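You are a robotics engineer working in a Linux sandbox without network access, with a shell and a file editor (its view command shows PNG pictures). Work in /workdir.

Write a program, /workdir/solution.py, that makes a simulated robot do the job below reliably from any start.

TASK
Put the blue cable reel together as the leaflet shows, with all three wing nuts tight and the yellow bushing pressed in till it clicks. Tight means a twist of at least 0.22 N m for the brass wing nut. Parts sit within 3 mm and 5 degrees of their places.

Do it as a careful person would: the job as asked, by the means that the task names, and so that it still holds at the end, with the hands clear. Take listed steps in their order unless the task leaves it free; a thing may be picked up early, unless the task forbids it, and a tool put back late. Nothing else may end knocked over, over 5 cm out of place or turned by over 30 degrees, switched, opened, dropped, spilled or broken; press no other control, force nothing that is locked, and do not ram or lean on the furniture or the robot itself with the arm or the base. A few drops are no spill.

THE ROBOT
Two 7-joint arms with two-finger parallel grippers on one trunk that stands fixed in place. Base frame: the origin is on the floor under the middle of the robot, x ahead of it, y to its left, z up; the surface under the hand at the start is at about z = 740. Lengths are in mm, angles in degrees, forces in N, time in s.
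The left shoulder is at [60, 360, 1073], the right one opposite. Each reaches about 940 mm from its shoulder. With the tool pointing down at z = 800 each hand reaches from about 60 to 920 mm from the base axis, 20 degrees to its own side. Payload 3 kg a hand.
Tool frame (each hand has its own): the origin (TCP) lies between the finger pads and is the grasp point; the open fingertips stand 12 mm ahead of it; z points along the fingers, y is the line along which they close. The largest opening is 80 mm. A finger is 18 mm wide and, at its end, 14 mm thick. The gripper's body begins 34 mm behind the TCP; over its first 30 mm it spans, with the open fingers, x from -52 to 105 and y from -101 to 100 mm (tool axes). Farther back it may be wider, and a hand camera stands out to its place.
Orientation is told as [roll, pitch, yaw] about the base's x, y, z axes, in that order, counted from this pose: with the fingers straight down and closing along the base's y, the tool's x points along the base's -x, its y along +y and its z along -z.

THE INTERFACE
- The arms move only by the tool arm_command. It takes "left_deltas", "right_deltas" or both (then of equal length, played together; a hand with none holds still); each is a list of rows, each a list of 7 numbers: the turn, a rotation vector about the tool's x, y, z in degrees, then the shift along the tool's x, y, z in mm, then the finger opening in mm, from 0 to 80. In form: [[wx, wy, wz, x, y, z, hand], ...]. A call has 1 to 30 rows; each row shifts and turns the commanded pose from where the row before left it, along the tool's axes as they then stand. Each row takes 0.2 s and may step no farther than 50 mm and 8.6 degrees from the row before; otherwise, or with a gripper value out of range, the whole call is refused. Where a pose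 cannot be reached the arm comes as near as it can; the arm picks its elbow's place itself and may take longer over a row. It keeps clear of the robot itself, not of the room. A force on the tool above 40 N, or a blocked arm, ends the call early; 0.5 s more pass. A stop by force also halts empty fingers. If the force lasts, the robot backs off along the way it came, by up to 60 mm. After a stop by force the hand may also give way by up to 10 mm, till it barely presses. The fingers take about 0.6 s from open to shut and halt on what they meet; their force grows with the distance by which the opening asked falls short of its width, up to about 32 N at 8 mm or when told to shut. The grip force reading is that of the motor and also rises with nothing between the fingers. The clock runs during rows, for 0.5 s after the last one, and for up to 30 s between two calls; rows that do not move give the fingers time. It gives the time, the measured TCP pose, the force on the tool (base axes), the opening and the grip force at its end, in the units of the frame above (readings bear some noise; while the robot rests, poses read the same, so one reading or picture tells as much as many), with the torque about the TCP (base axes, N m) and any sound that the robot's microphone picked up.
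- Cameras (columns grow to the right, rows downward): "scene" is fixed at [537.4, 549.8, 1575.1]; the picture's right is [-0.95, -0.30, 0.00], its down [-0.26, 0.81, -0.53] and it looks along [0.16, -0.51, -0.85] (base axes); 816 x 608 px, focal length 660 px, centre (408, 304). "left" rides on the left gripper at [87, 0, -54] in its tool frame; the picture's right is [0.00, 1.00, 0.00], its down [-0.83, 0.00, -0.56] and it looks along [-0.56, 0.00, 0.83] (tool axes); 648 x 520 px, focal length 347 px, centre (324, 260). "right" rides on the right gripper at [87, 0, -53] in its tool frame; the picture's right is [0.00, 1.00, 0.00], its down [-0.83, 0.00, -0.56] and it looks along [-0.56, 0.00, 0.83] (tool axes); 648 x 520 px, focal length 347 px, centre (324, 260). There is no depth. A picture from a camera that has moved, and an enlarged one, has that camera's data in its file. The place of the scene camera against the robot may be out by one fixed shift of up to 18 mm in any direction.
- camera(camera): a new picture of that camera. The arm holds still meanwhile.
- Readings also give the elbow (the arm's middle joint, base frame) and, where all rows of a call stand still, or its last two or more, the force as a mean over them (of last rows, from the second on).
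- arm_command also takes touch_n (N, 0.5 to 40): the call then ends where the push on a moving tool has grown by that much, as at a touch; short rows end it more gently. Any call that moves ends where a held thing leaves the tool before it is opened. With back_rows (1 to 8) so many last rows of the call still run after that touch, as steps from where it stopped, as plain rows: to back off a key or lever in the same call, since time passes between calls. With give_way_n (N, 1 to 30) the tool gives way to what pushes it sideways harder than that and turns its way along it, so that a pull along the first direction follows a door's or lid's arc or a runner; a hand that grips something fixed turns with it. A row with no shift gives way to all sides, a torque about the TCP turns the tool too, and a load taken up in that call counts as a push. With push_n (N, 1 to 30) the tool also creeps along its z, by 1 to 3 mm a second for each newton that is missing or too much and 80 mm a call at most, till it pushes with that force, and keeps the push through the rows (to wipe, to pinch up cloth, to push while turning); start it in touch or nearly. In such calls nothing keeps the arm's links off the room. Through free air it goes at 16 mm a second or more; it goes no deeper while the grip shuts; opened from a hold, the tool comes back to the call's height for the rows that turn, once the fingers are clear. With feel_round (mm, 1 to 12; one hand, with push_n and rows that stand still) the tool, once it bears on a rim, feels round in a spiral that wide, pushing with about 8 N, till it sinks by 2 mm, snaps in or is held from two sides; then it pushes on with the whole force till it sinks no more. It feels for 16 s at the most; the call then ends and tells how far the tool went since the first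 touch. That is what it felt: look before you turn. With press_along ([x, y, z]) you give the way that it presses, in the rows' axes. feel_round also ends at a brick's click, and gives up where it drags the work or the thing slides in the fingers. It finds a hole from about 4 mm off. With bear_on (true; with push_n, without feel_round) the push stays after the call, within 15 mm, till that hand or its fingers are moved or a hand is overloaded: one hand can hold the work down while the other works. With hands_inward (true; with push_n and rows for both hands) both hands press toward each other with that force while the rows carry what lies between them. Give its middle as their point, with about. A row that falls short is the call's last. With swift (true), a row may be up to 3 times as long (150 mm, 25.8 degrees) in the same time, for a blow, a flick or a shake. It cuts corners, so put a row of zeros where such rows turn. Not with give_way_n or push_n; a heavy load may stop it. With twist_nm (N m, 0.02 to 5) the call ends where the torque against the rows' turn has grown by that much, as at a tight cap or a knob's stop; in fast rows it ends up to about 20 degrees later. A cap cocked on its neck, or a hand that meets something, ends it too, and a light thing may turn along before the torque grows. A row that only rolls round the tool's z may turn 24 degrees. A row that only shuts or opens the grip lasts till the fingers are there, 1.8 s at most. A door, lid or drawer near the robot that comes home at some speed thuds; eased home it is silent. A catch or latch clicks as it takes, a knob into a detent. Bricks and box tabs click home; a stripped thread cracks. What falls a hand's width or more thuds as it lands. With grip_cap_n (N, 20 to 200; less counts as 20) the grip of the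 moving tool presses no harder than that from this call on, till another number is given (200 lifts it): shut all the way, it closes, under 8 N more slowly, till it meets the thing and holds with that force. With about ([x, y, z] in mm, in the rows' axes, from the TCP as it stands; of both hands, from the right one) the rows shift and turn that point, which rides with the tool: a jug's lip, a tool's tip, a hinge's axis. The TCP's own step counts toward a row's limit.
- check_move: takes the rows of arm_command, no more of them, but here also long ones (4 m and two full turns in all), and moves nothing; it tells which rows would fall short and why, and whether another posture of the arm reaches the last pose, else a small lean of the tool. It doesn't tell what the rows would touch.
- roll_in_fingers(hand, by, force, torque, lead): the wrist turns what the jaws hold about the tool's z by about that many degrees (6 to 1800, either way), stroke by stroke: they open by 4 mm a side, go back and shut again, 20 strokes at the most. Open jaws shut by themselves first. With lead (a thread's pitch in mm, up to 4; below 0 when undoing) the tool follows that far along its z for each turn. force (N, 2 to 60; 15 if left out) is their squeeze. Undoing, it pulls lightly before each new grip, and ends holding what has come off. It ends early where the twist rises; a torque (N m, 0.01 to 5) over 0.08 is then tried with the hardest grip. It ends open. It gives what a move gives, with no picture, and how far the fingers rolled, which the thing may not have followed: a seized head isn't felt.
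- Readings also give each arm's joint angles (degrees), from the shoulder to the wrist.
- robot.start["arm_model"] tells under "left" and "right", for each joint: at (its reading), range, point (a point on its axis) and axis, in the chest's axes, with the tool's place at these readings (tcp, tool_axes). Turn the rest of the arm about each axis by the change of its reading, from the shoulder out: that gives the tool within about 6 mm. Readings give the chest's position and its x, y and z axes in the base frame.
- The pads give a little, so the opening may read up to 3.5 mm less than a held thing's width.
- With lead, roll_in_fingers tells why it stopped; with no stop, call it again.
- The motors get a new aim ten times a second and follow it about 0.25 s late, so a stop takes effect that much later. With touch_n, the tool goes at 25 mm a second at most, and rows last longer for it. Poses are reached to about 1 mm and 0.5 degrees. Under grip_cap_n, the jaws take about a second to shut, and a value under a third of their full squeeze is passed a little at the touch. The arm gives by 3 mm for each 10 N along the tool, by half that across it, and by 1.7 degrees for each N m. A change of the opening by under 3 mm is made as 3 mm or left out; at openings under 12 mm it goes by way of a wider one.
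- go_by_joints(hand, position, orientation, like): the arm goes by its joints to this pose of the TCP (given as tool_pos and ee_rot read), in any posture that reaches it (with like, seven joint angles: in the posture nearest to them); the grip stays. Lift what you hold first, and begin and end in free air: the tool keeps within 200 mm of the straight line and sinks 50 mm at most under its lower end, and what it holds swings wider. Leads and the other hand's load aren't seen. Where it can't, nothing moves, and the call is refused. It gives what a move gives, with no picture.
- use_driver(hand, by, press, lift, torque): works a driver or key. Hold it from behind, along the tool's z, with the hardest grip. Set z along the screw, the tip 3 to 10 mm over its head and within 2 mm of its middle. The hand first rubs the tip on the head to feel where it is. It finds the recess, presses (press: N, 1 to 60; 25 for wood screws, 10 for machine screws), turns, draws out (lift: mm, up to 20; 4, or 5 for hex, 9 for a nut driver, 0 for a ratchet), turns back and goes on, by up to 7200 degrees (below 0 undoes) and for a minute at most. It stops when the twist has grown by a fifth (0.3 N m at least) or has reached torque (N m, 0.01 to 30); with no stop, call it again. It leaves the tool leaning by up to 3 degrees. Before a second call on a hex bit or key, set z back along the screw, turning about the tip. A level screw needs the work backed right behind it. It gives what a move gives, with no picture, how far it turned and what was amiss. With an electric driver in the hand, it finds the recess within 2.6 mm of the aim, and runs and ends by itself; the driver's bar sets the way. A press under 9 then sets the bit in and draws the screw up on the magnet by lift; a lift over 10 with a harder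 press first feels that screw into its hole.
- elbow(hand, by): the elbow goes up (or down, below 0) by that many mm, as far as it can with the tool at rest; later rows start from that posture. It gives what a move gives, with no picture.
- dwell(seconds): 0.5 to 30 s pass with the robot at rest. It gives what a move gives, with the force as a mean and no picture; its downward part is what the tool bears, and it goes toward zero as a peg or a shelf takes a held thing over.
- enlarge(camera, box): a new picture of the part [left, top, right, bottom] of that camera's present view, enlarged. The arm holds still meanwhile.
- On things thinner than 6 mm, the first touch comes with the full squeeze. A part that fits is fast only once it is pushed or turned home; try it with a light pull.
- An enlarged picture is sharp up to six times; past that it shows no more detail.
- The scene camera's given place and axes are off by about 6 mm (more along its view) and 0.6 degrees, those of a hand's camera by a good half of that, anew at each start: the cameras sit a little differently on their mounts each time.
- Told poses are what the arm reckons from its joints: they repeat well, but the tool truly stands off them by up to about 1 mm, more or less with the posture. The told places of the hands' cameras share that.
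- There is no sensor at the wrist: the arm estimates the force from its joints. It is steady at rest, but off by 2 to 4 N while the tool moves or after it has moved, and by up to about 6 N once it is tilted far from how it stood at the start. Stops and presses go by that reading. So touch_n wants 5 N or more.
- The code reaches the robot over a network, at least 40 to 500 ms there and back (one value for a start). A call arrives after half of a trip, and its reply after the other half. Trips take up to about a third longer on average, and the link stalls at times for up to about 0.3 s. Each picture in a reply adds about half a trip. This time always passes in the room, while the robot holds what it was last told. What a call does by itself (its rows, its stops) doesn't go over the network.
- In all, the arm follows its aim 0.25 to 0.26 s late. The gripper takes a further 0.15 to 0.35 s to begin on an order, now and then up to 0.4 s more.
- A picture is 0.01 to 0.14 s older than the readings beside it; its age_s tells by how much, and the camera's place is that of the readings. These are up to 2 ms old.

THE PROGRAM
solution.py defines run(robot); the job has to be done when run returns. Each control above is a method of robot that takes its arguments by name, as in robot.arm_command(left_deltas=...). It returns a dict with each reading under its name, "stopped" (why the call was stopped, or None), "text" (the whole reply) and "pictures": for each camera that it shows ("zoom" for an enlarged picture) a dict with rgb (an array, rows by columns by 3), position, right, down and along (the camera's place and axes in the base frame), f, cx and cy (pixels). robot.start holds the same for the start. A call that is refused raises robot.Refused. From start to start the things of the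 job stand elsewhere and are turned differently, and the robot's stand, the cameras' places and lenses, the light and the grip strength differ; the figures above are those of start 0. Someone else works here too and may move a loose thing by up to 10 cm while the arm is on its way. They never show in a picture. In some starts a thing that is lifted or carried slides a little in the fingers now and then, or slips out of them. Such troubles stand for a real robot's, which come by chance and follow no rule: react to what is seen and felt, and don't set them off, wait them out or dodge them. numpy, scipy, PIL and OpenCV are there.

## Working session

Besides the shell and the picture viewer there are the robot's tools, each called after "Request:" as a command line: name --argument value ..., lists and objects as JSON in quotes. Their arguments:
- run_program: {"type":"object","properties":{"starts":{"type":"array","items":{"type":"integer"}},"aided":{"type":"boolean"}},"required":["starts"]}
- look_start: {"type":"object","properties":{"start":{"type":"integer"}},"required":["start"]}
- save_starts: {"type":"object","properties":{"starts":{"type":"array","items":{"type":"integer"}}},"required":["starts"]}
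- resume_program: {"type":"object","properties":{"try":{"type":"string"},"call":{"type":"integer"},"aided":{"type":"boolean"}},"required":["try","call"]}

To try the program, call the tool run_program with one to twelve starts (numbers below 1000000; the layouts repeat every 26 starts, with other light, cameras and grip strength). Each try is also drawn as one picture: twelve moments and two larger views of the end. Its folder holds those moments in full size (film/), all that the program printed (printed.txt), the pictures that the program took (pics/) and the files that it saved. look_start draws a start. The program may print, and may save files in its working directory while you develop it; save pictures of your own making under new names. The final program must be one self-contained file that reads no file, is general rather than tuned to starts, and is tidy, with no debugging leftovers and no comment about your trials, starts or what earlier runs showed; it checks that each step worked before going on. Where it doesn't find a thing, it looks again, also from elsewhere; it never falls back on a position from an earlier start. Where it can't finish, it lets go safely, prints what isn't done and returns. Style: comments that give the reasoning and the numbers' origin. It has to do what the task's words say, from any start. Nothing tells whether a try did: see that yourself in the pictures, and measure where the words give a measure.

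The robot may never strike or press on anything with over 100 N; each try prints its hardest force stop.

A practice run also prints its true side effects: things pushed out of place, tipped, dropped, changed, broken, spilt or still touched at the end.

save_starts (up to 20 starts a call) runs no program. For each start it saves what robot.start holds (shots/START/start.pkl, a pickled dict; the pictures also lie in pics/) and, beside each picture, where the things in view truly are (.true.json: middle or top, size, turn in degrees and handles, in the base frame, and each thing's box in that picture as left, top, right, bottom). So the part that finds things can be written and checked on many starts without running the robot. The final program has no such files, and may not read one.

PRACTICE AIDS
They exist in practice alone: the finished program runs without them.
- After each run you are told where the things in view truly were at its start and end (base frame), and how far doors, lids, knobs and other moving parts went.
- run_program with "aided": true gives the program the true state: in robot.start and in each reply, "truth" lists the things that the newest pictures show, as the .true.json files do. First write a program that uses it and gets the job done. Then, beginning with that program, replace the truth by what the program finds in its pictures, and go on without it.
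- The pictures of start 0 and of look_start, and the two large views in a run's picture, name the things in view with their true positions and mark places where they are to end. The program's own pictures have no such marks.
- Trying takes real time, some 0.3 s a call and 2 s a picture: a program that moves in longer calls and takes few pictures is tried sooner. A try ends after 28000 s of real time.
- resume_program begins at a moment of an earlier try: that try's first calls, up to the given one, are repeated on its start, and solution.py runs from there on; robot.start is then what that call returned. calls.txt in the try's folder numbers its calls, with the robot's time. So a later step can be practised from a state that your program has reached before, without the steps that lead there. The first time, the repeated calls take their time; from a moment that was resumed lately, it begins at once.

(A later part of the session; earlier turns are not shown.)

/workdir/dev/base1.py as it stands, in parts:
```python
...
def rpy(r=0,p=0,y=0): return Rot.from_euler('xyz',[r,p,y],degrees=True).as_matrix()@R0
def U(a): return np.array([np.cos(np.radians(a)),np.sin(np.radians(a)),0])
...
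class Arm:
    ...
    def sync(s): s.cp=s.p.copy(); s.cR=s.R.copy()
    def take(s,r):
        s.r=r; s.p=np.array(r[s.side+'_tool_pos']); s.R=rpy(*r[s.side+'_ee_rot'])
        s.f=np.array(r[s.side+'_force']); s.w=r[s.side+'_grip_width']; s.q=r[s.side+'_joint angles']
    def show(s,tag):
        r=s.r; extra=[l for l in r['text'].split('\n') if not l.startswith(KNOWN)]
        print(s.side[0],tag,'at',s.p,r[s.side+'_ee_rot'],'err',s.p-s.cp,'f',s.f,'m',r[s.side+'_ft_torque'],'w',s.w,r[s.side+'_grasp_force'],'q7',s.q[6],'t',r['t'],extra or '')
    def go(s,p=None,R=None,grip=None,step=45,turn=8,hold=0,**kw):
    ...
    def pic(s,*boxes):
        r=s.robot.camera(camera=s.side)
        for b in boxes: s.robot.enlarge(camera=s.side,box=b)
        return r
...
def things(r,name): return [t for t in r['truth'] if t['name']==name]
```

View /workdir/start0/pics/000_scene.png

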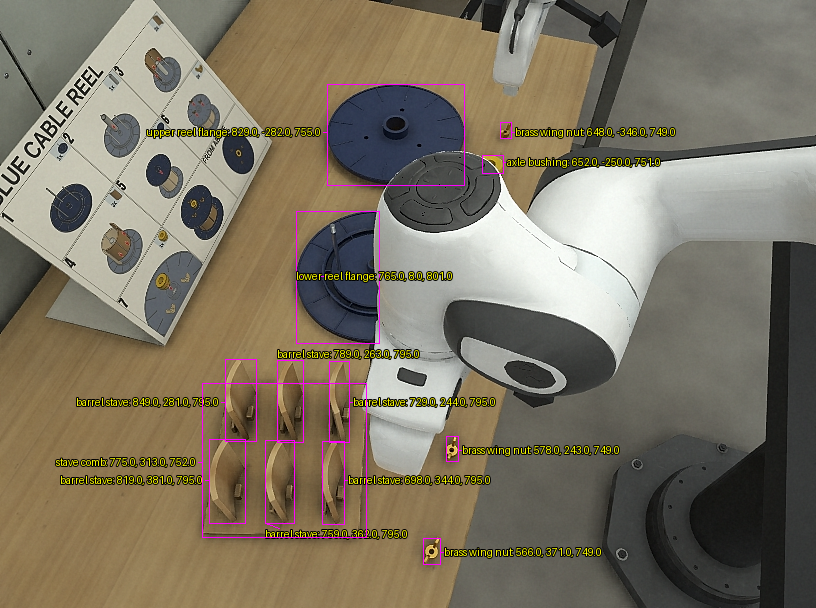

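```bash
cd /workdir; ls runs/010_start0; tail -12 runs/010_start0/calls.txt | cut -c1-220; tail -30 runs/010_start0/printed.txt | cut -c1-260; cat lay.py; python3 lay.py
```

```text
calls.txt
film
film.png
pics
printed.txt
solution.py
174 264.1 s arm_command
175 266.1 s arm_command
176 266.3 s camera
177 266.7 s enlarge
178 267.0 s camera
179 268.3 s arm_command
180 269.2 s arm_command
181 271.8 s arm_command
182 272.0 s camera
183 272.4 s enlarge
184 274.1 s arm_command
185 275.5 s arm_command
{'name': 'brass wing nut', 'centre': [585.0, -278.0, 749.0], 'size': [34.0, 15.0, 19.0], 'yaw': -116.0, 'tilt': 0, 'foot_top_z': [740.0, 759.0]}
r go at [ 584.9 -277.6  789.6] [-0.1, 0.1, 64.2] err [-0.1  0.4 -0.4] f [ 0.7 -0.9  1.8] m [-0.07, -0.01, 0.14] w 29.7 0.1 q7 -47.6 t 219.9 
r go at [ 585.6 -277.8  801.6] [0.2, 0.1, -25.9] err [0.6 0.2 1.6] f [ 0.5  0.4 -0.7] m [-0.08, -0.04, -0.1] w 29.7 0.0 q7 28.7 t 223.8 
r go at [ 585.5 -278.1  800. ] [-0.1, 0.1, 19.0] err [ 0.5 -0.1  0. ] f [0.6 0.8 0.2] m [-0.07, 0.13, 0.05] w 29.7 0.1 q7 -9.3 t 226.5 
r go at [ 585.1 -278.   800.4] [0.0, 0.2, 63.8] err [0.1 0.  0.4] f [0.8 1.1 0.4] m [-0.08, 0.02, 0.02] w 29.7 0.0 q7 -47.7 t 229.2 
r go at [ 585.2 -278.6  775.2] [-0.1, 0.0, 64.3] err [ 0.2 -0.6  0.2] f [0.  1.4 0.2] m [-0.23, -0.05, 0.01] w 29.7 0.0 q7 -47.2 t 230.9 
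r go at [ 585.3 -278.2  755.4] [-0.1, 0.0, 64.2] err [ 0.3 -0.2 -0.1] f [-0.1  0.1  1.6] m [-0.04, -0.1, 0.07] w 29.7 0.1 q7 -46.6 t 233.2 
r go at [ 585.2 -278.2  755.5] [-0.1, 0.0, 64.2] err [ 0.1 -0.1  0. ] f [-0.3  0.   1.3] m [-0.05, -0.13, 0.09] w 13.6 31.8 q7 -46.6 t 234.6 
r go at [ 584.8 -277.8  900.1] [-0.1, 0.1, 64.2] err [-0.2  0.2  0.1] f [0.2 0.5 0.3] m [-0.01, -0.03, 0.1] w 13.6 32.2 q7 -51.8 t 237.3 
r go at [660.5 -54.6 900.8] [-0.1, 0.2, 119.7] err [ 0.9 -0.4  0.8] f [-0.3  0.3  0.8] m [0.04, -0.06, 0.05] w 13.6 31.9 q7 -82.3 t 240.1 
r go at [658.9 -54.3 881.7] [-0.2, -0.1, 120.1] err [-0.7 -0.1 -0.3] f [-0.1  1.5  1.9] m [-0.11, -0.09, 0.15] w 13.6 31.7 q7 -82.3 t 241.5 
r go at [659.1 -54.5 872.5] [-0.1, -0.1, 120.1] err [-0.5 -0.3 12.5] f [0.8 0.1 0.7] m [-0.02, -0.03, 0.16] w 13.6 32.2 q7 -82.1 t 244.1 ["stopped in row 6 (right hand): the force on the tool changed by as much as was asked; the commanded pose now lies on the 
r turn at [659.1 -54.4 872.3] [0.1, -0.1, 59.7] err [ 0.   0.1 -0.2] f [-0.4 -0.4  3.4] m [-0.04, -0.11, 0.07] w 13.6 32.1 q7 -27.0 t 246.8 
r turn at [659.  -54.3 872.1] [0.2, -0.2, -0.4] err [-0.1  0.2 -0.4] f [-0.3  0.9  4.1] m [-0.07, -0.15, 0.2] w 13.6 32.3 q7 27.8 t 248.7 
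r turn at [659.1 -54.2 871.8] [0.2, 0.2, -60.3] err [ 0.   0.3 -0.7] f [-0.4 -0.4  3.6] m [0.11, -0.13, 0.16] w 13.6 32.3 q7 82.5 t 250.7 
[{'name': 'brass wing nut', 'centre': [659.0, -54.0, 866.0], 'size': [34.0, 15.0, 19.0], 'yaw': 119.0, 'tilt': 0, 'foot_top_z': [856.0, 875.0]}] [{'name': 'lower reel flange', 'centre': [668.0, -1.0, 801.0], 'size': [240.0, 240.0, 122.0], 'yaw': -100.0, 'tilt'
r go at [659.  -54.1 870.7] [0.1, 0.2, -60.1] err [-0.1  0.1 -1.1] f [ 1.3  0.8 -0.3] m [-0.06, 0.02, 0.13] w 25.9 0.2 q7 82.3 t 252.9 
r go at [659.8 -54.2 892.7] [0.1, 0.2, -60.1] err [ 0.7  0.  -1.1] f [ 0.3  1.2 -0.6] m [-0.19, -0.11, 0.03] w 25.9 0.1 q7 82.5 t 253.8 
[{'name': 'brass wing nut', 'centre': [659.0, -54.0, 866.0], 'size': [34.0, 15.0, 19.0], 'yaw': 119.0, 'tilt': 0, 'foot_top_z': [856.0, 875.0]}]
r go at [659.4 -54.1 871.6] [0.0, -0.4, 119.8] err [-0.2  0.1 -0.2] f [1.7 0.  0.8] m [0.03, 0.11, 0.09] w 25.9 0.0 q7 -82.5 t 258.8 
r go at [659.4 -54.1 871.7] [0.0, -0.4, 119.8] err [-0.1  0.1 -0. ] f [1.5 0.1 1.2] m [0.02, 0.1, 0.12] w 13.6 31.9 q7 -82.5 t 260.2 
r turn at [659.5 -54.1 871.6] [0.1, -0.3, 59.8] err [-0.   0.1 -0.1] f [-0.4  0.1  3.5] m [-0.01, 0.02, 0.13] w 13.6 31.9 q7 -27.6 t 262.2 
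r turn at [659.6 -54.2 871.3] [0.2, -0.1, -0.4] err [ 0.1 -0.  -0.4] f [-0.7 -0.3  5.1] m [-0.11, -0.03, 0.14] w 13.6 32.4 q7 27.4 t 264.1 
r turn at [659.5 -54.4 871.1] [0.1, 0.1, -60.3] err [-0.  -0.2 -0.6] f [0.8 0.6 3.8] m [-0.08, 0.14, 0.14] w 13.6 31.7 q7 82.1 t 266.1 
[{'name': 'brass wing nut', 'centre': [659.0, -54.0, 865.0], 'size': [34.0, 15.0, 19.0], 'yaw': -61.0, 'tilt': 0, 'foot_top_z': [856.0, 874.0]}] [{'name': 'lower reel flange', 'centre': [669.0, -1.0, 801.0], 'size': [240.0, 240.0, 122.0], 'yaw': -100.0, 'tilt'
r go at [659.1 -54.5 869.4] [0.0, 0.1, -60.0] err [-0.4 -0.1 -1.7] f [1.2 0.3 0.4] m [0.07, 0.16, 0.14] w 25.9 0.1 q7 81.8 t 268.3 
r go at [659.  -54.2 891.7] [-0.1, 0.1, -60.0] err [-0.5  0.2 -1.4] f [ 0.4  0.5 -0.7] m [-0.07, -0.07, 0.22] w 25.9 0.1 q7 82.1 t 269.2 
[{'name': 'brass wing nut', 'centre': [659.0, -54.0, 865.0], 'size': [34.0, 15.0, 19.0], 'yaw': -61.0, 'tilt': 0, 'foot_top_z': [856.0, 874.0]}]
r go at [659.4 -54.9 871.7] [0.0, -0.2, 120.0] err [-0.2 -0.7  0.6] f [0.4 0.7 0.2] m [-0.1, 0.03, 0.07] w 25.9 0.0 q7 -82.9 t 274.1 
r go at [659.6 -55.2 871.8] [0.0, -0.2, 120.0] err [ 0.1 -0.8  0.5] f [0.6 1.8 0.2] m [-0.18, 0.01, 0.06] w 13.6 32.3 q7 -83.0 t 275.5 
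import json,pickle,numpy as np,cv2
from PIL import Image
ims=[]
for s in range(13):
    d=pickle.load(open(f'shots/{s}/start.pkl','rb'))
    th={}
    for c in ('scene','left','right'):
        for t in json.load(open(f'shots/{s}/pics/000_{c}.true.json'))['things']:
            th[(t['name'],tuple(t['centre']))]=t
    print('start',s,'L',d['left_tool_pos'],d['left_ee_rot'],'R',d['right_tool_pos'],d['right_ee_rot'],'chest',d['chest position'], 'cam',d['pictures']['scene']['position'],d['pictures']['scene']['f'],d['pictures']['left']['f'],d['pictures']['right']['f'])
    for t in th.values():
        if t['name']!='barrel stave' or 0: print('   ',t['name'],t['centre'],t['size'],t['yaw'],t['foot_top_z'])
    st=[t for t in th.values() if t['name']=='barrel stave']
    print('    staves',len(st),st[0]['size'],[ (t['centre'][:2],t['yaw']) for t in st])
    ims.append(d['pictures']['scene']['rgb'])
ims=[cv2.resize(i,(544,405),interpolation=cv2.INTER_AREA) for i in ims[1:]]
Image.fromarray(np.vstack([np.hstack(ims[i*3:i*3+3]) for i in range(4)])).save('pics/lay.png')
start 0 L [602.4, 280.1, 992.4] [0.1, 0.1, -0.1] R [623.5, -187.2, 1018.3] [0.0, -0.1, 0.0] chest [0.0, -0.0, 1072.9] cam [ 537.4  549.8 1575.1] 660.3 346.6 346.6
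    lower reel flange [765.0, 8.0, 801.0] [240.0, 240.0, 122.0] -101.0 [740.0, 862.0]
    axle tube [620.0, 215.0, 785.0] [32.0, 32.0, 91.0] -95.0 [740.0, 831.0]
    upper reel flange [829.0, -282.0, 755.0] [240.0, 240.0, 31.0] -84.0 [740.0, 771.0]
    axle bushing [652.0, -250.0, 751.0] [42.0, 42.0, 22.0] -75.0 [740.0, 762.0]
    brass wing nut [578.0, 243.0, 749.0] [34.0, 15.0, 19.0] -91.0 [740.0, 759.0]
    brass wing nut [566.0, 371.0, 749.0] [34.0, 15.0, 19.0] -105.0 [740.0, 759.0]
    brass wing nut [648.0, -346.0, 749.0] [34.0, 15.0, 19.0] -108.0 [740.0, 759.0]
    stave comb [775.0, 313.0, 752.0] [200.0, 190.0, 24.0] -73.0 [740.0, 764.0]
    staves 6 [71.0, 15.0, 95.0] [([698.0, 344.0], -73.0), ([759.0, 362.0], -73.0), ([819.0, 381.0], -73.0), ([729.0, 244.0], -73.0), ([789.0, 263.0], -73.0), ([849.0, 281.0], -73.0)]
start 1 L [458.5, 290.1, 1050.6] [-0.1, 0.0, 0.1] R [504.1, -190.9, 1001.9] [0.0, 0.0, 0.0] chest [0.1, 0.1, 1073.0] cam [ 579.6 -548.7 1585.2] 526.4 346.6 346.6
    lower reel flange [788.0, 23.0, 801.0] [240.0, 240.0, 122.0] -102.0 [740.0, 862.0]
    axle tube [585.0, 104.0, 785.0] [32.0, 32.0, 91.0] -72.0 [740.0, 831.0]
    upper reel flange [820.0, -291.0, 755.0] [240.0, 240.0, 31.0] -90.0 [740.0, 771.0]
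    axle bushing [654.0, -192.0, 751.0] [42.0, 42.0, 22.0] -116.0 [740.0, 762.0]
    brass wing nut [568.0, 273.0, 749.0] [34.0, 15.0, 19.0] -126.0 [740.0, 759.0]
    brass wing nut [590.0, 346.0, 749.0] [34.0, 15.0, 19.0] -87.0 [740.0, 759.0]
    brass wing nut [556.0, -160.0, 749.0] [34.0, 15.0, 19.0] -87.0 [740.0, 759.0]
    stave comb [785.0, 329.0, 752.0] [200.0, 190.0, 24.0] -90.0 [740.0, 764.0]
    staves 6 [71.0, 15.0, 95.0] [([720.0, 381.0], -90.0), ([783.0, 381.0], -90.0), ([846.0, 381.0], -90.0), ([720.0, 277.0], -90.0), ([783.0, 277.0], -90.0), ([846.0, 277.0], -90.0)]
start 2 L [342.8, 670.6, 985.3] [0.0, 0.0, -0.1] R [520.9, -135.5, 1054.9] [0.0, 0.0, 0.0] chest [0.1, -0.0, 1072.8] cam [ 237.6  726.3 1694. ] 835.2 346.6 346.6
    lower reel flange [725.0, 18.0, 801.0] [240.0, 240.0, 122.0] -98.0 [740.0, 862.0]
    axle tube [642.0, 225.0, 785.0] [32.0, 32.0, 91.0] -107.0 [740.0, 831.0]
    upper reel flange [824.0, -306.0, 755.0] [240.0, 240.0, 31.0] -80.0 [740.0, 771.0]
    axle bushing [600.0, -175.0, 751.0] [42.0, 42.0, 22.0] -75.0 [740.0, 762.0]
    brass wing nut [653.0, 289.0, 749.0] [34.0, 15.0, 19.0] -73.0 [740.0, 759.0]
    brass wing nut [599.0, 307.0, 749.0] [34.0, 15.0, 19.0] -105.0 [740.0, 759.0]
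    brass wing nut [644.0, -234.0, 749.0] [34.0, 15.0, 19.0] -109.0 [740.0, 759.0]
    staves 6 [71.0, 15.0, 95.0] [([733.0, 374.0], -70.0), ([792.0, 396.0], -70.0), ([851.0, 418.0], -70.0), ([770.0, 276.0], -70.0), ([829.0, 298.0], -70.0), ([888.0, 320.0], -70.0)]
start 3 L [448.8, 736.3, 986.3] [0.0, 0.0, 0.0] R [547.8, -162.3, 1065.7] [0.0, 0.0, 0.0] chest [-0.0, 0.0, 1073.0] cam [ 246.6  674.4 1739.2] 835.2 346.6 346.6
    lower reel flange [710.0, 10.0, 801.0] [240.0, 240.0, 122.0] -108.0 [740.0, 862.0]
    axle tube [601.0, 231.0, 785.0] [32.0, 32.0, 91.0] -94.0 [740.0, 831.0]
    upper reel flange [812.0, -316.0, 755.0] [240.0, 240.0, 31.0] -83.0 [740.0, 771.0]
    axle bushing [576.0, -189.0, 751.0] [42.0, 42.0, 22.0] -75.0 [740.0, 762.0]
    brass wing nut [567.0, 290.0, 749.0] [34.0, 15.0, 19.0] -72.0 [740.0, 759.0]
    brass wing nut [593.0, 365.0, 749.0] [34.0, 15.0, 19.0] -80.0 [740.0, 759.0]
    brass wing nut [610.0, -319.0, 749.0] [34.0, 15.0, 19.0] -129.0 [740.0, 759.0]
    staves 6 [71.0, 15.0, 95.0] [([732.0, 370.0], -107.0), ([793.0, 352.0], -107.0), ([853.0, 334.0], -107.0), ([702.0, 271.0], -107.0), ([762.0, 253.0], -107.0), ([823.0, 234.0], -107.0)]
start 4 L [353.5, 659.9, 1019.2] [0.0, 0.0, -0.1] R [536.9, -160.2, 1060.8] [0.0, 0.0, 0.0] chest [0.1, -0.1, 1073.2] cam [ 420.5  731.4 1744.2] 835.2 346.6 346.6
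    lower reel flange [724.0, 18.0, 801.0] [240.0, 240.0, 122.0] -106.0 [740.0, 862.0]
    axle tube [596.0, 207.0, 785.0] [32.0, 32.0, 91.0] -86.0 [740.0, 831.0]
    upper reel flange [783.0, -286.0, 755.0] [240.0, 240.0, 31.0] -89.0 [740.0, 771.0]
    axle bushing [594.0, -177.0, 751.0] [42.0, 42.0, 22.0] -65.0 [740.0, 762.0]
    brass wing nut [645.0, 218.0, 749.0] [34.0, 15.0, 19.0] -120.0 [740.0, 759.0]
    brass wing nut [638.0, 282.0, 749.0] [34.0, 15.0, 19.0] -72.0 [740.0, 759.0]
    brass wing nut [622.0, -308.0, 749.0] [34.0, 15.0, 19.0] -111.0 [740.0, 759.0]
    staves 6 [71.0, 15.0, 95.0] [([723.0, 373.0], -88.0), ([786.0, 376.0], -88.0), ([849.0, 378.0], -88.0), ([728.0, 269.0], -88.0), ([791.0, 272.0], -88.0), ([854.0, 274.0], -88.0)]
start 5 L [445.6, 739.9, 986.6] [0.0, 0.0, 0.0] R [541.4, -221.1, 985.6] [0.0, 0.0, -0.1] chest [-0.1, 0.1, 1073.1] cam [ 278.6  680.2 1746.8] 822.8 346.6 346.6
    lower reel flange [729.0, 15.0, 801.0] [240.0, 240.0, 122.0] -104.0 [740.0, 862.0]
    axle tube [597.0, 211.0, 785.0] [32.0, 32.0, 91.0] -109.0 [740.0, 831.0]
    upper reel flange [798.0, -290.0, 755.0] [240.0, 240.0, 31.0] -91.0 [740.0, 771.0]
    axle bushing [608.0, -175.0, 751.0] [42.0, 42.0, 22.0] -80.0 [740.0, 762.0]
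    brass wing nut [576.0, 270.0, 749.0] [34.0, 15.0, 19.0] -87.0 [740.0, 759.0]
    brass wing nut [570.0, 382.0, 749.0] [34.0, 15.0, 19.0] -122.0 [740.0, 759.0]
    brass wing nut [573.0, -303.0, 749.0] [34.0, 15.0, 19.0] -96.0 [740.0, 759.0]
    staves 6 [71.0, 15.0, 95.0] [([788.0, 400.0], -124.0), ([840.0, 365.0], -124.0), ([893.0, 329.0], -124.0), ([730.0, 314.0], -124.0), ([782.0, 278.0], -124.0), ([834.0, 243.0], -124.0)]
start 6 L [575.9, 283.1, 989.5] [0.0, -0.1, 0.0] R [506.4, -123.6, 1011.9] [0.0, 0.0, -0.1] chest [-0.1, 0.0, 1072.9] cam [ 529.3 -488.7 1560. ] 557.9 346.6 346.6
    lower reel flange [752.0, 43.0, 801.0] [240.0, 240.0, 122.0] -90.0 [740.0, 862.0]
    axle tube [581.0, 97.0, 785.0] [32.0, 32.0, 91.0] -104.0 [740.0, 831.0]
    upper reel flange [803.0, -218.0, 755.0] [240.0, 240.0, 31.0] -91.0 [740.0, 771.0]
    axle bushing [617.0, -122.0, 751.0] [42.0, 42.0, 22.0] -118.0 [740.0, 762.0]
    brass wing nut [660.0, 293.0, 749.0] [34.0, 15.0, 19.0] -96.0 [740.0, 759.0]
    brass wing nut [626.0, 391.0, 749.0] [34.0, 15.0, 19.0] -68.0 [740.0, 759.0]
    brass wing nut [587.0, -227.0, 749.0] [34.0, 15.0, 19.0] -60.0 [740.0, 759.0]
    stave comb [795.0, 292.0, 752.0] [200.0, 190.0, 24.0] -82.0 [740.0, 764.0]
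    staves 6 [71.0, 15.0, 95.0] [([724.0, 334.0], -82.0), ([786.0, 343.0], -82.0), ([849.0, 353.0], -82.0), ([739.0, 231.0], -82.0), ([802.0, 241.0], -82.0), ([864.0, 250.0], -82.0)]
start 7 L [349.6, 663.3, 996.4] [-0.1, 0.1, 0.1] R [640.7, -273.6, 1021.1] [0.0, 0.0, -0.1] chest [-0.2, 0.2, 1073.0] cam [ 222.1  632.6 1745.5] 835.2 346.6 346.6
    lower reel flange [747.0, 7.0, 801.0] [240.0, 240.0, 122.0] -86.0 [740.0, 862.0]
    axle tube [631.0, 178.0, 785.0] [32.0, 32.0, 91.0] -69.0 [740.0, 831.0]
    upper reel flange [789.0, -327.0, 755.0] [240.0, 240.0, 31.0] -88.0 [740.0, 771.0]
    axle bushing [617.0, -209.0, 751.0] [42.0, 42.0, 22.0] -93.0 [740.0, 762.0]
    brass wing nut [580.0, 311.0, 749.0] [34.0, 15.0, 19.0] -87.0 [740.0, 759.0]
    brass wing nut [586.0, 241.0, 749.0] [34.0, 15.0, 19.0] -75.0 [740.0, 759.0]
    brass wing nut [585.0, -272.0, 749.0] [34.0, 15.0, 19.0] -87.0 [740.0, 759.0]
    staves 6 [71.0, 15.0, 95.0] [([734.0, 346.0], -60.0), ([789.0, 377.0], -60.0), ([844.0, 408.0], -60.0), ([786.0, 255.0], -60.0), ([841.0, 287.0], -60.0), ([895.0, 318.0], -60.0)]
start 8 L [570.6, 354.0, 1049.0] [0.0, 0.1, 0.0] R [496.5, -214.0, 1003.3] [0.0, 0.0, 0.0] chest [0.1, -0.1, 1072.8] cam [ 415.9 1029.2 1542.2] 835.2 346.6 346.6
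    lower reel flange [728.0, 27.0, 801.0] [240.0, 240.0, 122.0] -81.0 [740.0, 862.0]
    axle tube [626.0, 206.0, 785.0] [32.0, 32.0, 91.0] -92.0 [740.0, 831.0]
    upper reel flange [801.0, -281.0, 755.0] [240.0, 240.0, 31.0] -80.0 [740.0, 771.0]
    axle bushing [622.0, -195.0, 751.0] [42.0, 42.0, 22.0] -105.0 [740.0, 762.0]
    brass wing nut [634.0, 291.0, 749.0] [34.0, 15.0, 19.0] -109.0 [740.0, 759.0]
    brass wing nut [632.0, 371.0, 749.0] [34.0, 15.0, 19.0] -77.0 [740.0, 759.0]
    brass wing nut [615.0, -267.0, 749.0] [34.0, 15.0, 19.0] -59.0 [740.0, 759.0]
    stave comb [781.0, 326.0, 752.0] [200.0, 190.0, 24.0] -81.0 [740.0, 764.0]
    staves 6 [71.0, 15.0, 95.0] [([710.0, 368.0], -81.0), ([772.0, 377.0], -81.0), ([835.0, 387.0], -81.0), ([726.0, 265.0], -81.0), ([788.0, 275.0], -81.0), ([850.0, 284.0], -81.0)]
start 9 L [475.2, 274.2, 1081.1] [0.0, 0.0, 0.0] R [632.6, -181.2, 1017.3] [0.0, 0.0, 0.0] chest [-0.1, 0.1, 1072.9] cam [ 145.1  871.9 2213.7] 835.2 346.6 346.6
    lower reel flange [739.0, 19.0, 801.0] [240.0, 240.0, 122.0] -79.0 [740.0, 862.0]
    axle tube [632.0, 200.0, 785.0] [32.0, 32.0, 91.0] -104.0 [740.0, 831.0]
    upper reel flange [801.0, -316.0, 755.0] [240.0, 240.0, 31.0] -70.0 [740.0, 771.0]
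    axle bushing [587.0, -186.0, 751.0] [42.0, 42.0, 22.0] -93.0 [740.0, 762.0]
    brass wing nut [570.0, 207.0, 749.0] [34.0, 15.0, 19.0] -81.0 [740.0, 759.0]
    brass wing nut [566.0, 357.0, 749.0] [34.0, 15.0, 19.0] -113.0 [740.0, 759.0]
    brass wing nut [607.0, -275.0, 749.0] [34.0, 15.0, 19.0] -119.0 [740.0, 759.0]
    staves 6 [71.0, 15.0, 95.0] [([754.0, 396.0], -110.0), ([813.0, 374.0], -110.0), ([872.0, 353.0], -110.0), ([718.0, 298.0], -110.0), ([777.0, 277.0], -110.0), ([836.0, 255.0], -110.0)]
start 10 L [634.8, 260.3, 989.4] [0.0, 0.0, 0.0] R [582.4, -288.6, 1052.0] [0.0, 0.0, 0.0] chest [0.1, 0.0, 1073.0] cam [-213.4 1542.3 2029. ] 835.2 346.6 346.6
    lower reel flange [709.0, -21.0, 801.0] [240.0, 240.0, 122.0] -89.0 [740.0, 862.0]
    axle tube [619.0, 165.0, 785.0] [32.0, 32.0, 91.0] -96.0 [740.0, 831.0]
    upper reel flange [789.0, -318.0, 755.0] [240.0, 240.0, 31.0] -93.0 [740.0, 771.0]
    axle bushing [603.0, -197.0, 751.0] [42.0, 42.0, 22.0] -90.0 [740.0, 762.0]
    brass wing nut [593.0, 293.0, 749.0] [34.0, 15.0, 19.0] -86.0 [740.0, 759.0]
    brass wing nut [654.0, 297.0, 749.0] [34.0, 15.0, 19.0] -62.0 [740.0, 759.0]
    brass wing nut [581.0, -272.0, 749.0] [34.0, 15.0, 19.0] -91.0 [740.0, 759.0]
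    stave comb [785.0, 259.0, 752.0] [200.0, 190.0, 24.0] -92.0 [740.0, 764.0]
    staves 6 [71.0, 15.0, 95.0] [([722.0, 313.0], -92.0), ([785.0, 311.0], -92.0), ([848.0, 309.0], -92.0), ([719.0, 209.0], -92.0), ([782.0, 207.0], -92.0), ([845.0, 205.0], -92.0)]
start 11 L [471.9, 272.3, 1041.9] [0.0, 0.0, 0.0] R [515.6, -198.6, 1077.2] [0.0, -0.1, 0.0] chest [-0.1, -0.3, 1073.0] cam [ 545.1 -902.1 1855.4] 719.0 346.6 346.6
    lower reel flange [751.0, 31.0, 801.0] [240.0, 240.0, 122.0] -90.0 [740.0, 862.0]
    axle tube [628.0, 188.0, 785.0] [32.0, 32.0, 91.0] -68.0 [740.0, 831.0]
    upper reel flange [806.0, -347.0, 755.0] [240.0, 240.0, 31.0] -107.0 [740.0, 771.0]
    axle bushing [576.0, -205.0, 751.0] [42.0, 42.0, 22.0] -89.0 [740.0, 762.0]
    brass wing nut [581.0, 245.0, 749.0] [34.0, 15.0, 19.0] -122.0 [740.0, 759.0]
    brass wing nut [612.0, 386.0, 749.0] [34.0, 15.0, 19.0] -89.0 [740.0, 759.0]
    brass wing nut [622.0, -289.0, 749.0] [34.0, 15.0, 19.0] -83.0 [740.0, 759.0]
    stave comb [800.0, 304.0, 752.0] [200.0, 190.0, 24.0] -76.0 [740.0, 764.0]
    staves 6 [71.0, 15.0, 95.0] [([725.0, 339.0], -76.0), ([786.0, 354.0], -76.0), ([848.0, 369.0], -76.0), ([751.0, 238.0], -76.0), ([812.0, 253.0], -76.0), ([873.0, 268.0], -76.0)]
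start 12 L [348.4, 665.4, 1053.8] [0.0, 0.0, 0.0] R [627.6, -160.5, 1084.9] [0.0, 0.0, 0.0] chest [-0.1, -0.3, 1073.0] cam [ 296.5 -657.2 1617.6] 663.0 346.6 346.6
    lower reel flange [730.0, 21.0, 801.0] [240.0, 240.0, 122.0] -103.0 [740.0, 862.0]
    axle tube [596.0, 228.0, 785.0] [32.0, 32.0, 91.0] -102.0 [740.0, 831.0]
    upper reel flange [762.0, -345.0, 755.0] [240.0, 240.0, 31.0] -91.0 [740.0, 771.0]
    axle bushing [707.0, -168.0, 751.0] [42.0, 42.0, 22.0] -87.0 [740.0, 762.0]
    brass wing nut [668.0, 198.0, 749.0] [34.0, 15.0, 19.0] -98.0 [740.0, 759.0]
    brass wing nut [568.0, 309.0, 749.0] [34.0, 15.0, 19.0] -99.0 [740.0, 759.0]
    brass wing nut [573.0, -266.0, 749.0] [34.0, 15.0, 19.0] -74.0 [740.0, 759.0]
    staves 6 [71.0, 15.0, 95.0] [([686.0, 389.0], -91.0), ([749.0, 388.0], -91.0), ([812.0, 387.0], -91.0), ([684.0, 285.0], -91.0), ([747.0, 284.0], -91.0), ([810.0, 283.0], -91.0)]
```

```bash
cd /workdir; cat dev/base1.py - > solution.py <<'EOF'
def run(robot):
    L=Arm(robot,'left'); A=Arm(robot,'right'); A.grip=0
    c=np.array([669.,-1,0]); a=-100
    rod=c+54*U(a)
    for k in range(14):
        for i in range(3):
            r=robot.arm_command(right_deltas=[[0,0,10,0,0,0,0]]*6,push_n=3,twist_nm=0.2); A.take(r); A.show('turn')
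            if r['stopped']: break
        A.sync(); A.aimR=A.cR
        if r['stopped']:
            print(r['text'])
            r=robot.camera(camera='right'); print([t for t in things(r,'brass wing nut') if t['centre'][1]<100],things(r,'lower reel flange'))
            r=robot.dwell(seconds=0.5); A.take(r); A.show('dwell')
            for j in range(12):
                r=robot.arm_command(right_deltas=[[0,0,1.5,0,0,0,0]]*2); A.take(r); A.show('more')
                if abs(r['right_ft_torque'][2])>0.55: break
            r=robot.camera(camera='right'); print([t for t in things(r,'brass wing nut') if t['centre'][1]<100],things(r,'lower reel flange'))
            A.sync(); A.aimR=A.cR
            A.go(grip=26,hold=2); A.go(A.cp+[0,0,50]); break
        z=A.p[2]
        A.go(grip=26); A.go(A.cp+[0,0,22]); r=robot.arm_command(right_deltas=[[0,0,-20,0,0,0,26]]*9); A.take(r); A.sync(); A.aimR=A.cR
        A.go(rod+[0,0,z],step=10,hold=1); A.go(grip=0)
    r=A.pic([254,290,394,430]);print([t for t in things(r,'brass wing nut') if t['centre'][1]<100],things(r,'lower reel flange'))
    A.go(A.cp+[0,0,40]); b=np.array([652.,-250,0])
    A.go(b+[0,0,900],rpy(0,0,0),grip=70); r=A.pic(); t=things(r,'axle bushing')[0]; print(t); b=np.array(t['centre']); b[2]=0
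    A.go(b+[0,0,800],hold=2); r=A.pic([224,170,424,330]); print(things(r,'axle bushing'))
    A.go(b+[0,0,766],step=10,hold=2); A.go(grip=0); A.pic([204,290,444,480])
    A.go(b+[0,0,920],hold=2); A.pic([204,290,444,480])
    A.go(c+[0,0,920],rpy(0,0,a+60),hold=2); A.pic([204,290,444,480])
    A.go(c+[0,0,898],hold=2); A.pic([204,290,444,480])
    A.go(c+[0,0,865],step=3,touch_n=8); r=A.pic([204,290,444,480]); print(things(r,'axle bushing'))
    A.go(grip=70,hold=2); A.go(A.cp+[0,0,40],hold=2); r=A.pic([204,200,444,390]); print(things(r,'axle bushing'))
EOF
```

```text
(no output)
```

Request:
resume_program --try "runs/010_start0" --call 185 --aided true

```text
start 0: the program ran to its end; ended at 397 s after 86 calls; force stops 0; side effects: none; picture: runs/011_start0/film.png
truly, at the start (base frame, mm): lower reel flange middle [765.0, 8.0, 801.0], turned -101.0 degrees; barrel stave middle [698.0, 344.0, 795.0], turned -73.0 degrees; barrel stave middle [759.0, 362.0, 795.0], turned -73.0 degrees; barrel stave middle [819.0, 381.0, 795.0], turned -73.0 degrees; barrel stave middle [729.0, 244.0, 795.0], turned -73.0 degrees; barrel stave middle [789.0, 263.0, 795.0], turned -73.0 degrees; barrel stave middle [849.0, 281.0, 795.0], turned -73.0 degrees; axle tube middle [620.0, 215.0, 785.0], turned -95.0 degrees; upper reel flange middle [829.0, -282.0, 755.0], turned -84.0 degrees; axle bushing middle [652.0, -250.0, 751.0], turned -75.0 degrees; brass wing nut middle [578.0, 243.0, 749.0], turned -91.0 degrees; brass wing nut middle [566.0, 371.0, 749.0], turned -105.0 degrees; brass wing nut middle [648.0, -346.0, 749.0], turned -108.0 degrees; stave comb middle [775.0, 313.0, 752.0], turned -73.0 degrees
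truly, at the end (base frame, mm): lower reel flange middle [871.0, 2.0, 801.0], turned -111.0 degrees; barrel stave middle [923.0, 44.0, 795.0], turned -51.0 degrees; barrel stave middle [809.0, 26.0, 795.0], turned 70.0 degrees; barrel stave middle [860.0, 68.0, 795.0], turned 9.0 degrees; barrel stave middle [819.0, -40.0, 795.0], turned 129.0 degrees; axle tube middle [871.0, 2.0, 803.0], turned -87.0 degrees; upper reel flange middle [873.0, 3.0, 851.0], turned -111.0 degrees; axle bushing middle [669.0, -1.0, 751.0], turned -106.0 degrees; brass wing nut middle [578.0, 243.0, 749.0], turned -91.0 degrees; brass wing nut middle [566.0, 371.0, 749.0], turned -105.0 degrees; brass wing nut middle [583.0, -278.0, 749.0], turned -130.0 degrees; stave comb middle [779.0, 324.0, 752.0], turned -75.0 degrees; leaflet middle [1115.0, 14.0, 873.0], turned -87.0 degrees
 [-0.3, -0.1, 54.8] err [ 0.6  0.  -0.5] f [ 1.2  0.3 -0.3] m [-0.07, 0.07, 0.0] w 25.9 0.1 q7 -22.2 t 371.2 
[{'name': 'brass wing nut', 'centre': [583.0, -278.0, 749.0], 'size': [34.0, 15.0, 19.0], 'yaw': -130.0, 'tilt': 0, 'foot_top_z': [740.0, 759.0]}] [{'name': 'lower reel flange', 'centre': [871.0, 2.0, 801.0], 'size': [240.0, 240.0, 122.0], 'yaw': -111.0, 'tilt': 0, 'foot_top_z': [740.0, 862.0]}]
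r go at [659.7 -54.8 843.2] [-0.3, -0.1, 54.8] err [ 0.2  0.2 -0.2] f [ 1.5  1.5 -2.2] m [-0.17, 0.11, 0.13] w 25.9 0.1 q7 -22.6 t 372.8 
r go at [ 652.8 -249.   901.4] [-0.1, 0.0, -0.2] err [0.8 1.  1.4] f [1.1 1.  0.7] m [-0.15, 0.11, 0.11] w 69.6 0.1 q7 9.9 t 375.0 
{'name': 'axle bushing', 'centre': [652.0, -250.0, 751.0], 'size': [42.0, 42.0, 22.0], 'yaw': -75.0, 'tilt': 0, 'foot_top_z': [740.0, 762.0]}
r go at [ 651.8 -250.7  800.2] [-0.2, 0.1, 0.0] err [-0.2 -0.7  0.2] f [-0.4  0.9  0. ] m [-0.14, 0.0, 0.1] w 69.6 0.0 q7 9.4 t 377.1 
[{'name': 'axle bushing', 'centre': [652.0, -250.0, 751.0], 'size': [42.0, 42.0, 22.0], 'yaw': -75.0, 'tilt': 0, 'foot_top_z': [740.0, 762.0]}]
r go at [ 651.6 -249.6  765.9] [-0.2, 0.1, 0.0] err [-0.4  0.4 -0.1] f [-0.4  0.7  0.7] m [-0.06, -0.06, 0.12] w 69.6 0.1 q7 9.4 t 379.8 
r go at [ 651.6 -249.6  766. ] [-0.2, 0.1, 0.0] err [-0.3  0.3  0. ] f [-0.3  0.8  0.7] m [-0.07, -0.02, 0.1] w 39.5 31.9 q7 9.4 t 381.6 
r go at [ 651.4 -249.9  920.5] [-0.2, -0.1, 0.0] err [-0.6  0.1  0.5] f [-0.2 -0.6 -0.3] m [0.08, -0.07, -0.06] w 38.1 31.7 q7 10.1 t 384.2 
r go at [668.7  -0.9 919.4] [0.2, 0.1, -39.8] err [-0.3  0.1 -0.6] f [-0.1  0.4  0.2] m [-0.03, -0.2, 0.02] w 38.1 31.4 q7 68.9 t 387.3 
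r go at [669.   -0.9 897.9] [-0.1, 0.2, -40.3] err [ 0.   0.1 -0.1] f [ 0.7  0.8 -1.2] m [-0.15, 0.04, -0.07] w 38.1 31.6 q7 69.2 t 389.3 
r go at [669.5  -0.8 865.4] [0.0, 0.1, -40.3] err [0.5 0.2 0.4] f [-0.4  0.3  0.9] m [-0.06, -0.11, 0.23] w 38.1 31.9 q7 69.1 t 393.0 
[{'name': 'axle bushing', 'centre': [669.0, -1.0, 850.0], 'size': [42.0, 42.0, 22.0], 'yaw': -107.0, 'tilt': 1, 'foot_top_z': [839.0, 861.0]}]
r go at [669.5  -0.9 865.3] [-0.1, 0.1, -39.8] err [0.3 0.  0.2] f [-0.7 -0.4  1.3] m [-0.02, -0.11, 0.21] w 70.3 0.0 q7 68.7 t 395.1 ['heard: thud']
r go at [669.   -0.9 905.4] [-0.1, 0.1, -39.8] err [-0.2  0.   0.3] f [-0.1  0.6  1.1] m [-0.06, -0.12, 0.15] w 70.3 0.0 q7 68.8 t 396.4 
[{'name': 'axle bushing', 'centre': [669.0, -1.0, 751.0], 'size': [42.0, 42.0, 22.0], 'yaw': -106.0, 'tilt': 0, 'foot_top_z': [740.0, 762.0]}]
```

```bash
cd /workdir; cut -c1-250 runs/011_start0/printed.txt | head -40; head -5 runs/011_start0/calls.txt; wc -l runs/011_start0/calls.txt; sed -n 183,190p runs/011_start0/calls.txt; ls runs/011_start0/film
```

```text
r turn at [659.9 -54.7 799.8] [-0.6, -0.3, 60.2] err [ 0.3  0.1 -3.5] f [-0.2  0.4  0.5] m [-0.07, -0.05, 0.14] w 0.0 25.4 q7 -26.6 t 279.3 
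r turn at [659.8 -54.2 792.9] [-0.2, -0.6, 0.6] err [  0.2   0.6 -10.4] f [ 0.1 -0.1  0.8] m [-0.05, -0.18, 0.22] w 0.0 24.3 q7 25.8 t 282.1 
r turn at [660.1 -54.3 787.6] [0.1, -0.3, -59.8] err [  0.5   0.5 -15.7] f [ 1.5 -0.9  0.8] m [0.17, 0.06, 0.06] w 0.0 24.6 q7 78.6 t 284.0 
r go at [660.  -54.  787.5] [0.1, -0.3, -59.5] err [-0.1  0.3 -0.1] f [ 1.6 -0.1  1.1] m [0.07, 0.03, 0.06] w 25.9 0.1 q7 78.4 t 285.4 
r go at [659.2 -54.3 808.9] [0.1, -0.3, -59.5] err [-0.9  0.  -0.7] f [0.7 1.2 1. ] m [-0.12, -0.01, 0.0] w 25.9 0.0 q7 78.7 t 286.3 
r go at [659.5 -53.4 787.1] [-0.2, 0.4, 120.6] err [-0.1  0.8 -0.5] f [-0.5  0.2  0.3] m [-0.04, -0.28, 0.15] w 25.9 0.1 q7 -79.7 t 290.4 
r go at [659.5 -53.5 787.1] [-0.2, 0.4, 120.6] err [-0.1  0.4 -0.3] f [-0.4  0.3  0.3] m [-0.03, -0.25, 0.15] w 0.0 25.2 q7 -79.7 t 291.7 
r turn at [659.4 -54.6 781.7] [-0.3, -0.1, 60.6] err [-0.2 -0.7 -5.7] f [0.4 0.8 0. ] m [-0.04, 0.0, 0.2] w 0.0 25.3 q7 -27.0 t 293.7 
r turn at [659.6 -53.6 774.1] [-0.2, -0.3, 0.6] err [  0.    0.3 -13.3] f [ 0.  -0.4 -0.3] m [0.05, -0.19, 0.08] w 0.0 24.8 q7 25.3 t 296.0 
r turn at [659.7 -53.8 769.6] [0.4, -0.6, -59.6] err [  0.1   0.1 -17.8] f [0.8 1.6 0.4] m [-0.15, -0.05, 0.03] w 0.0 24.8 q7 77.8 t 298.1 
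r go at [659.7 -54.  769.5] [0.4, -0.7, -59.5] err [ 0.  -0.2 -0.1] f [1.1 0.1 0.9] m [-0.01, 0.05, 0.08] w 25.9 0.0 q7 77.7 t 299.4 
r go at [659.7 -53.7 790.8] [0.3, -0.7, -59.4] err [ 0.   0.1 -0.8] f [-0.8  0.   1.4] m [0.07, -0.17, 0.19] w 25.9 0.0 q7 78.0 t 300.5 
r go at [659.3 -53.9 769.7] [-0.1, 0.4, 120.5] err [-0.3  0.3  0.1] f [0.8 0.9 1. ] m [-0.09, -0.02, 0.1] w 25.9 0.0 q7 -79.2 t 304.6 
r go at [659.3 -54.  769.7] [-0.1, 0.4, 120.5] err [-0.2  0.1  0.1] f [0.8 0.8 1. ] m [-0.09, -0.05, 0.09] w 0.0 25.3 q7 -79.2 t 306.0 
r turn at [660.1 -53.5 765.1] [-0.5, 0.1, 60.3] err [ 0.6  0.6 -4.5] f [0.5 0.5 1.6] m [-0.08, 0.12, 0.08] w 0.0 24.3 q7 -26.3 t 308.0 
r turn at [660.1 -54.3 760.6] [-0.1, -0.3, 0.2] err [ 0.6 -0.2 -9. ] f [ 1.1  0.  -0.4] m [-0.03, 0.17, 0.08] w 0.0 24.9 q7 25.3 t 309.9 
r turn at [660.3 -54.5 753.4] [0.1, -0.3, -59.4] err [  0.8  -0.4 -16.2] f [-2.1  0.9  2.3] m [-0.32, -0.05, 0.13] w 0.0 24.7 q7 76.8 t 312.6 
r go at [660.8 -54.1 753.4] [0.1, -0.3, -59.5] err [0.5 0.4 0. ] f [1.1 2.8 3.3] m [-0.35, 0.0, 0.06] w 25.5 0.0 q7 76.9 t 314.0 
r go at [658.8 -54.  773.5] [0.0, -0.3, -59.4] err [-1.5  0.5 -1.9] f [-1.3  1.1 -0.9] m [-0.21, -0.2, -0.01] w 25.9 0.1 q7 77.1 t 314.9 
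r go at [660.2 -54.5 753.7] [-0.1, 0.4, 120.4] err [ 0.6 -0.3  0.3] f [-0.5  0.1  1.2] m [-0.03, 0.01, 0.07] w 25.9 0.1 q7 -78.6 t 319.0 
r go at [660.1 -54.5 753.7] [-0.1, 0.4, 120.9] err [ 0.3 -0.2  0.2] f [ 0.3 -0.1  0.3] m [0.01, 0.07, 0.09] w 0.0 25.5 q7 -79.0 t 320.5 
r turn at [660.3 -54.1 753.6] [-0.1, 0.0, 60.8] err [0.5 0.2 0.1] f [-1.8 -1.3  2.4] m [0.06, -0.15, 0.01] w 0.0 24.7 q7 -26.9 t 322.8 
r turn at [659.8 -54.1 753.6] [-0.1, -0.3, 0.5] err [-0.   0.2  0.1] f [-0.5 -0.5  1.9] m [-0.08, 0.01, 0.09] w 0.0 25.1 q7 25.0 t 325.2 
r turn at [660.9 -54.9 753.3] [0.1, -0.4, -59.4] err [ 1.1 -0.6 -0.2] f [ 0.4 -1.9  2.8] m [0.08, 0.03, 0.06] w 0.0 25.2 q7 76.7 t 327.5 
r go at [661.  -53.3 753.5] [0.1, -0.4, -59.4] err [0.1 1.6 0.2] f [1.5 2.5 4. ] m [-0.05, -0.17, 0.01] w 25.5 0.1 q7 76.8 t 328.9 
r go at [659.4 -54.1 773.3] [0.1, -0.4, -59.3] err [-1.5  0.8 -2. ] f [ 0.7  1.6 -0.2] m [-0.05, -0.04, 0.23] w 25.9 0.1 q7 77.0 t 329.8 
r go at [660.  -54.4 753.5] [-0.2, 0.6, 120.8] err [ 0.4 -0.2  0.2] f [0.9 0.2 3.3] m [-0.07, 0.03, 0.35] w 25.9 0.1 q7 -78.8 t 333.9 
r go at [659.6 -54.3 753.5] [-0.1, 0.6, 120.9] err [-0.2 -0.   0.1] f [0.1 0.  3.4] m [-0.07, 0.01, 0.32] w 0.0 24.7 q7 -78.8 t 335.3 
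r turn at [659.2 -54.4 753.5] [-0.2, 0.1, 60.5] err [-0.6 -0.1  0.1] f [-1.4 -1.1  4.6] m [-0.03, 0.07, 0.13] w 0.0 25.0 q7 -26.6 t 337.3 
r turn at [659.3 -54.3 753.5] [0.0, -0.6, 0.7] err [-0.5 -0.   0.1] f [-0.2  0.5  3.2] m [-0.09, -0.01, 0.05] w 0.0 25.2 q7 24.8 t 340.0 
r turn at [659.9 -54.7 753.4] [0.0, -0.1, -59.4] err [ 0.1 -0.4  0. ] f [-2.4 -1.3  2.7] m [0.08, -0.14, 0.22] w 0.0 25.0 q7 76.4 t 342.8 
r go at [659.8 -53.7 753.4] [0.1, -0.4, -59.2] err [-0.1  1.   0. ] f [0.3 1.1 2.7] m [-0.08, -0.15, 0.27] w 25.9 0.0 q7 76.6 t 344.1 
r go at [658.8 -54.4 773.4] [0.0, -0.4, -59.2] err [-1.1  0.3 -2. ] f [ 1.9  0.9 -0.8] m [-0.08, 0.06, 0.13] w 25.9 0.1 q7 76.8 t 345.1 
r go at [659.4 -53.7 753.6] [-0.3, 0.3, 121.0] err [-0.2  0.5  0.2] f [-0.5 -0.4  1.4] m [0.18, -0.08, 0.09] w 25.9 0.0 q7 -79.2 t 349.1 
r go at [659.3 -54.8 753.6] [-0.2, 0.2, 121.0] err [-0.2 -0.8  0.1] f [-1.   0.6 -0.1] m [0.13, -0.11, 0.03] w 0.0 24.9 q7 -79.3 t 350.6 
r turn at [659.3 -54.6 753.6] [-0.1, 0.4, 90.6] err [-0.2 -0.6  0.1] f [ 0.4 -0.8  1.3] m [0.06, 0.05, 0.16] w 0.0 25.2 q7 -52.6 t 352.6 ['stopped in row 4 (right hand): the torque grew by the amount asked; the commanded pose is now the measured one'
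t: 352.6
left_tool_pos: [499.5, 399.6, 999.9]
left_ee_rot: [0.0, -0.1, 0.2]
left_force: [1.5, -1.2, 0.0]
1 2.6 s arm_command
2 5.0 s arm_command
3 6.9 s arm_command
4 8.4 s arm_command
5 11.5 s arm_command
271 runs/011_start0/calls.txt
183 274.3 s enlarge
184 275.9 s arm_command
185 277.4 s arm_command
186 279.3 s arm_command
187 282.1 s arm_command
188 284.0 s arm_command
189 285.4 s arm_command
190 286.3 s arm_command
00_209s.png
01_224s.png
02_237s.png
03_252s.png
04_265s.png
05_282s.png
06_314s.png
07_332s.png
08_351s.png
09_370s.png
10_390s.png
11_397s.png
```

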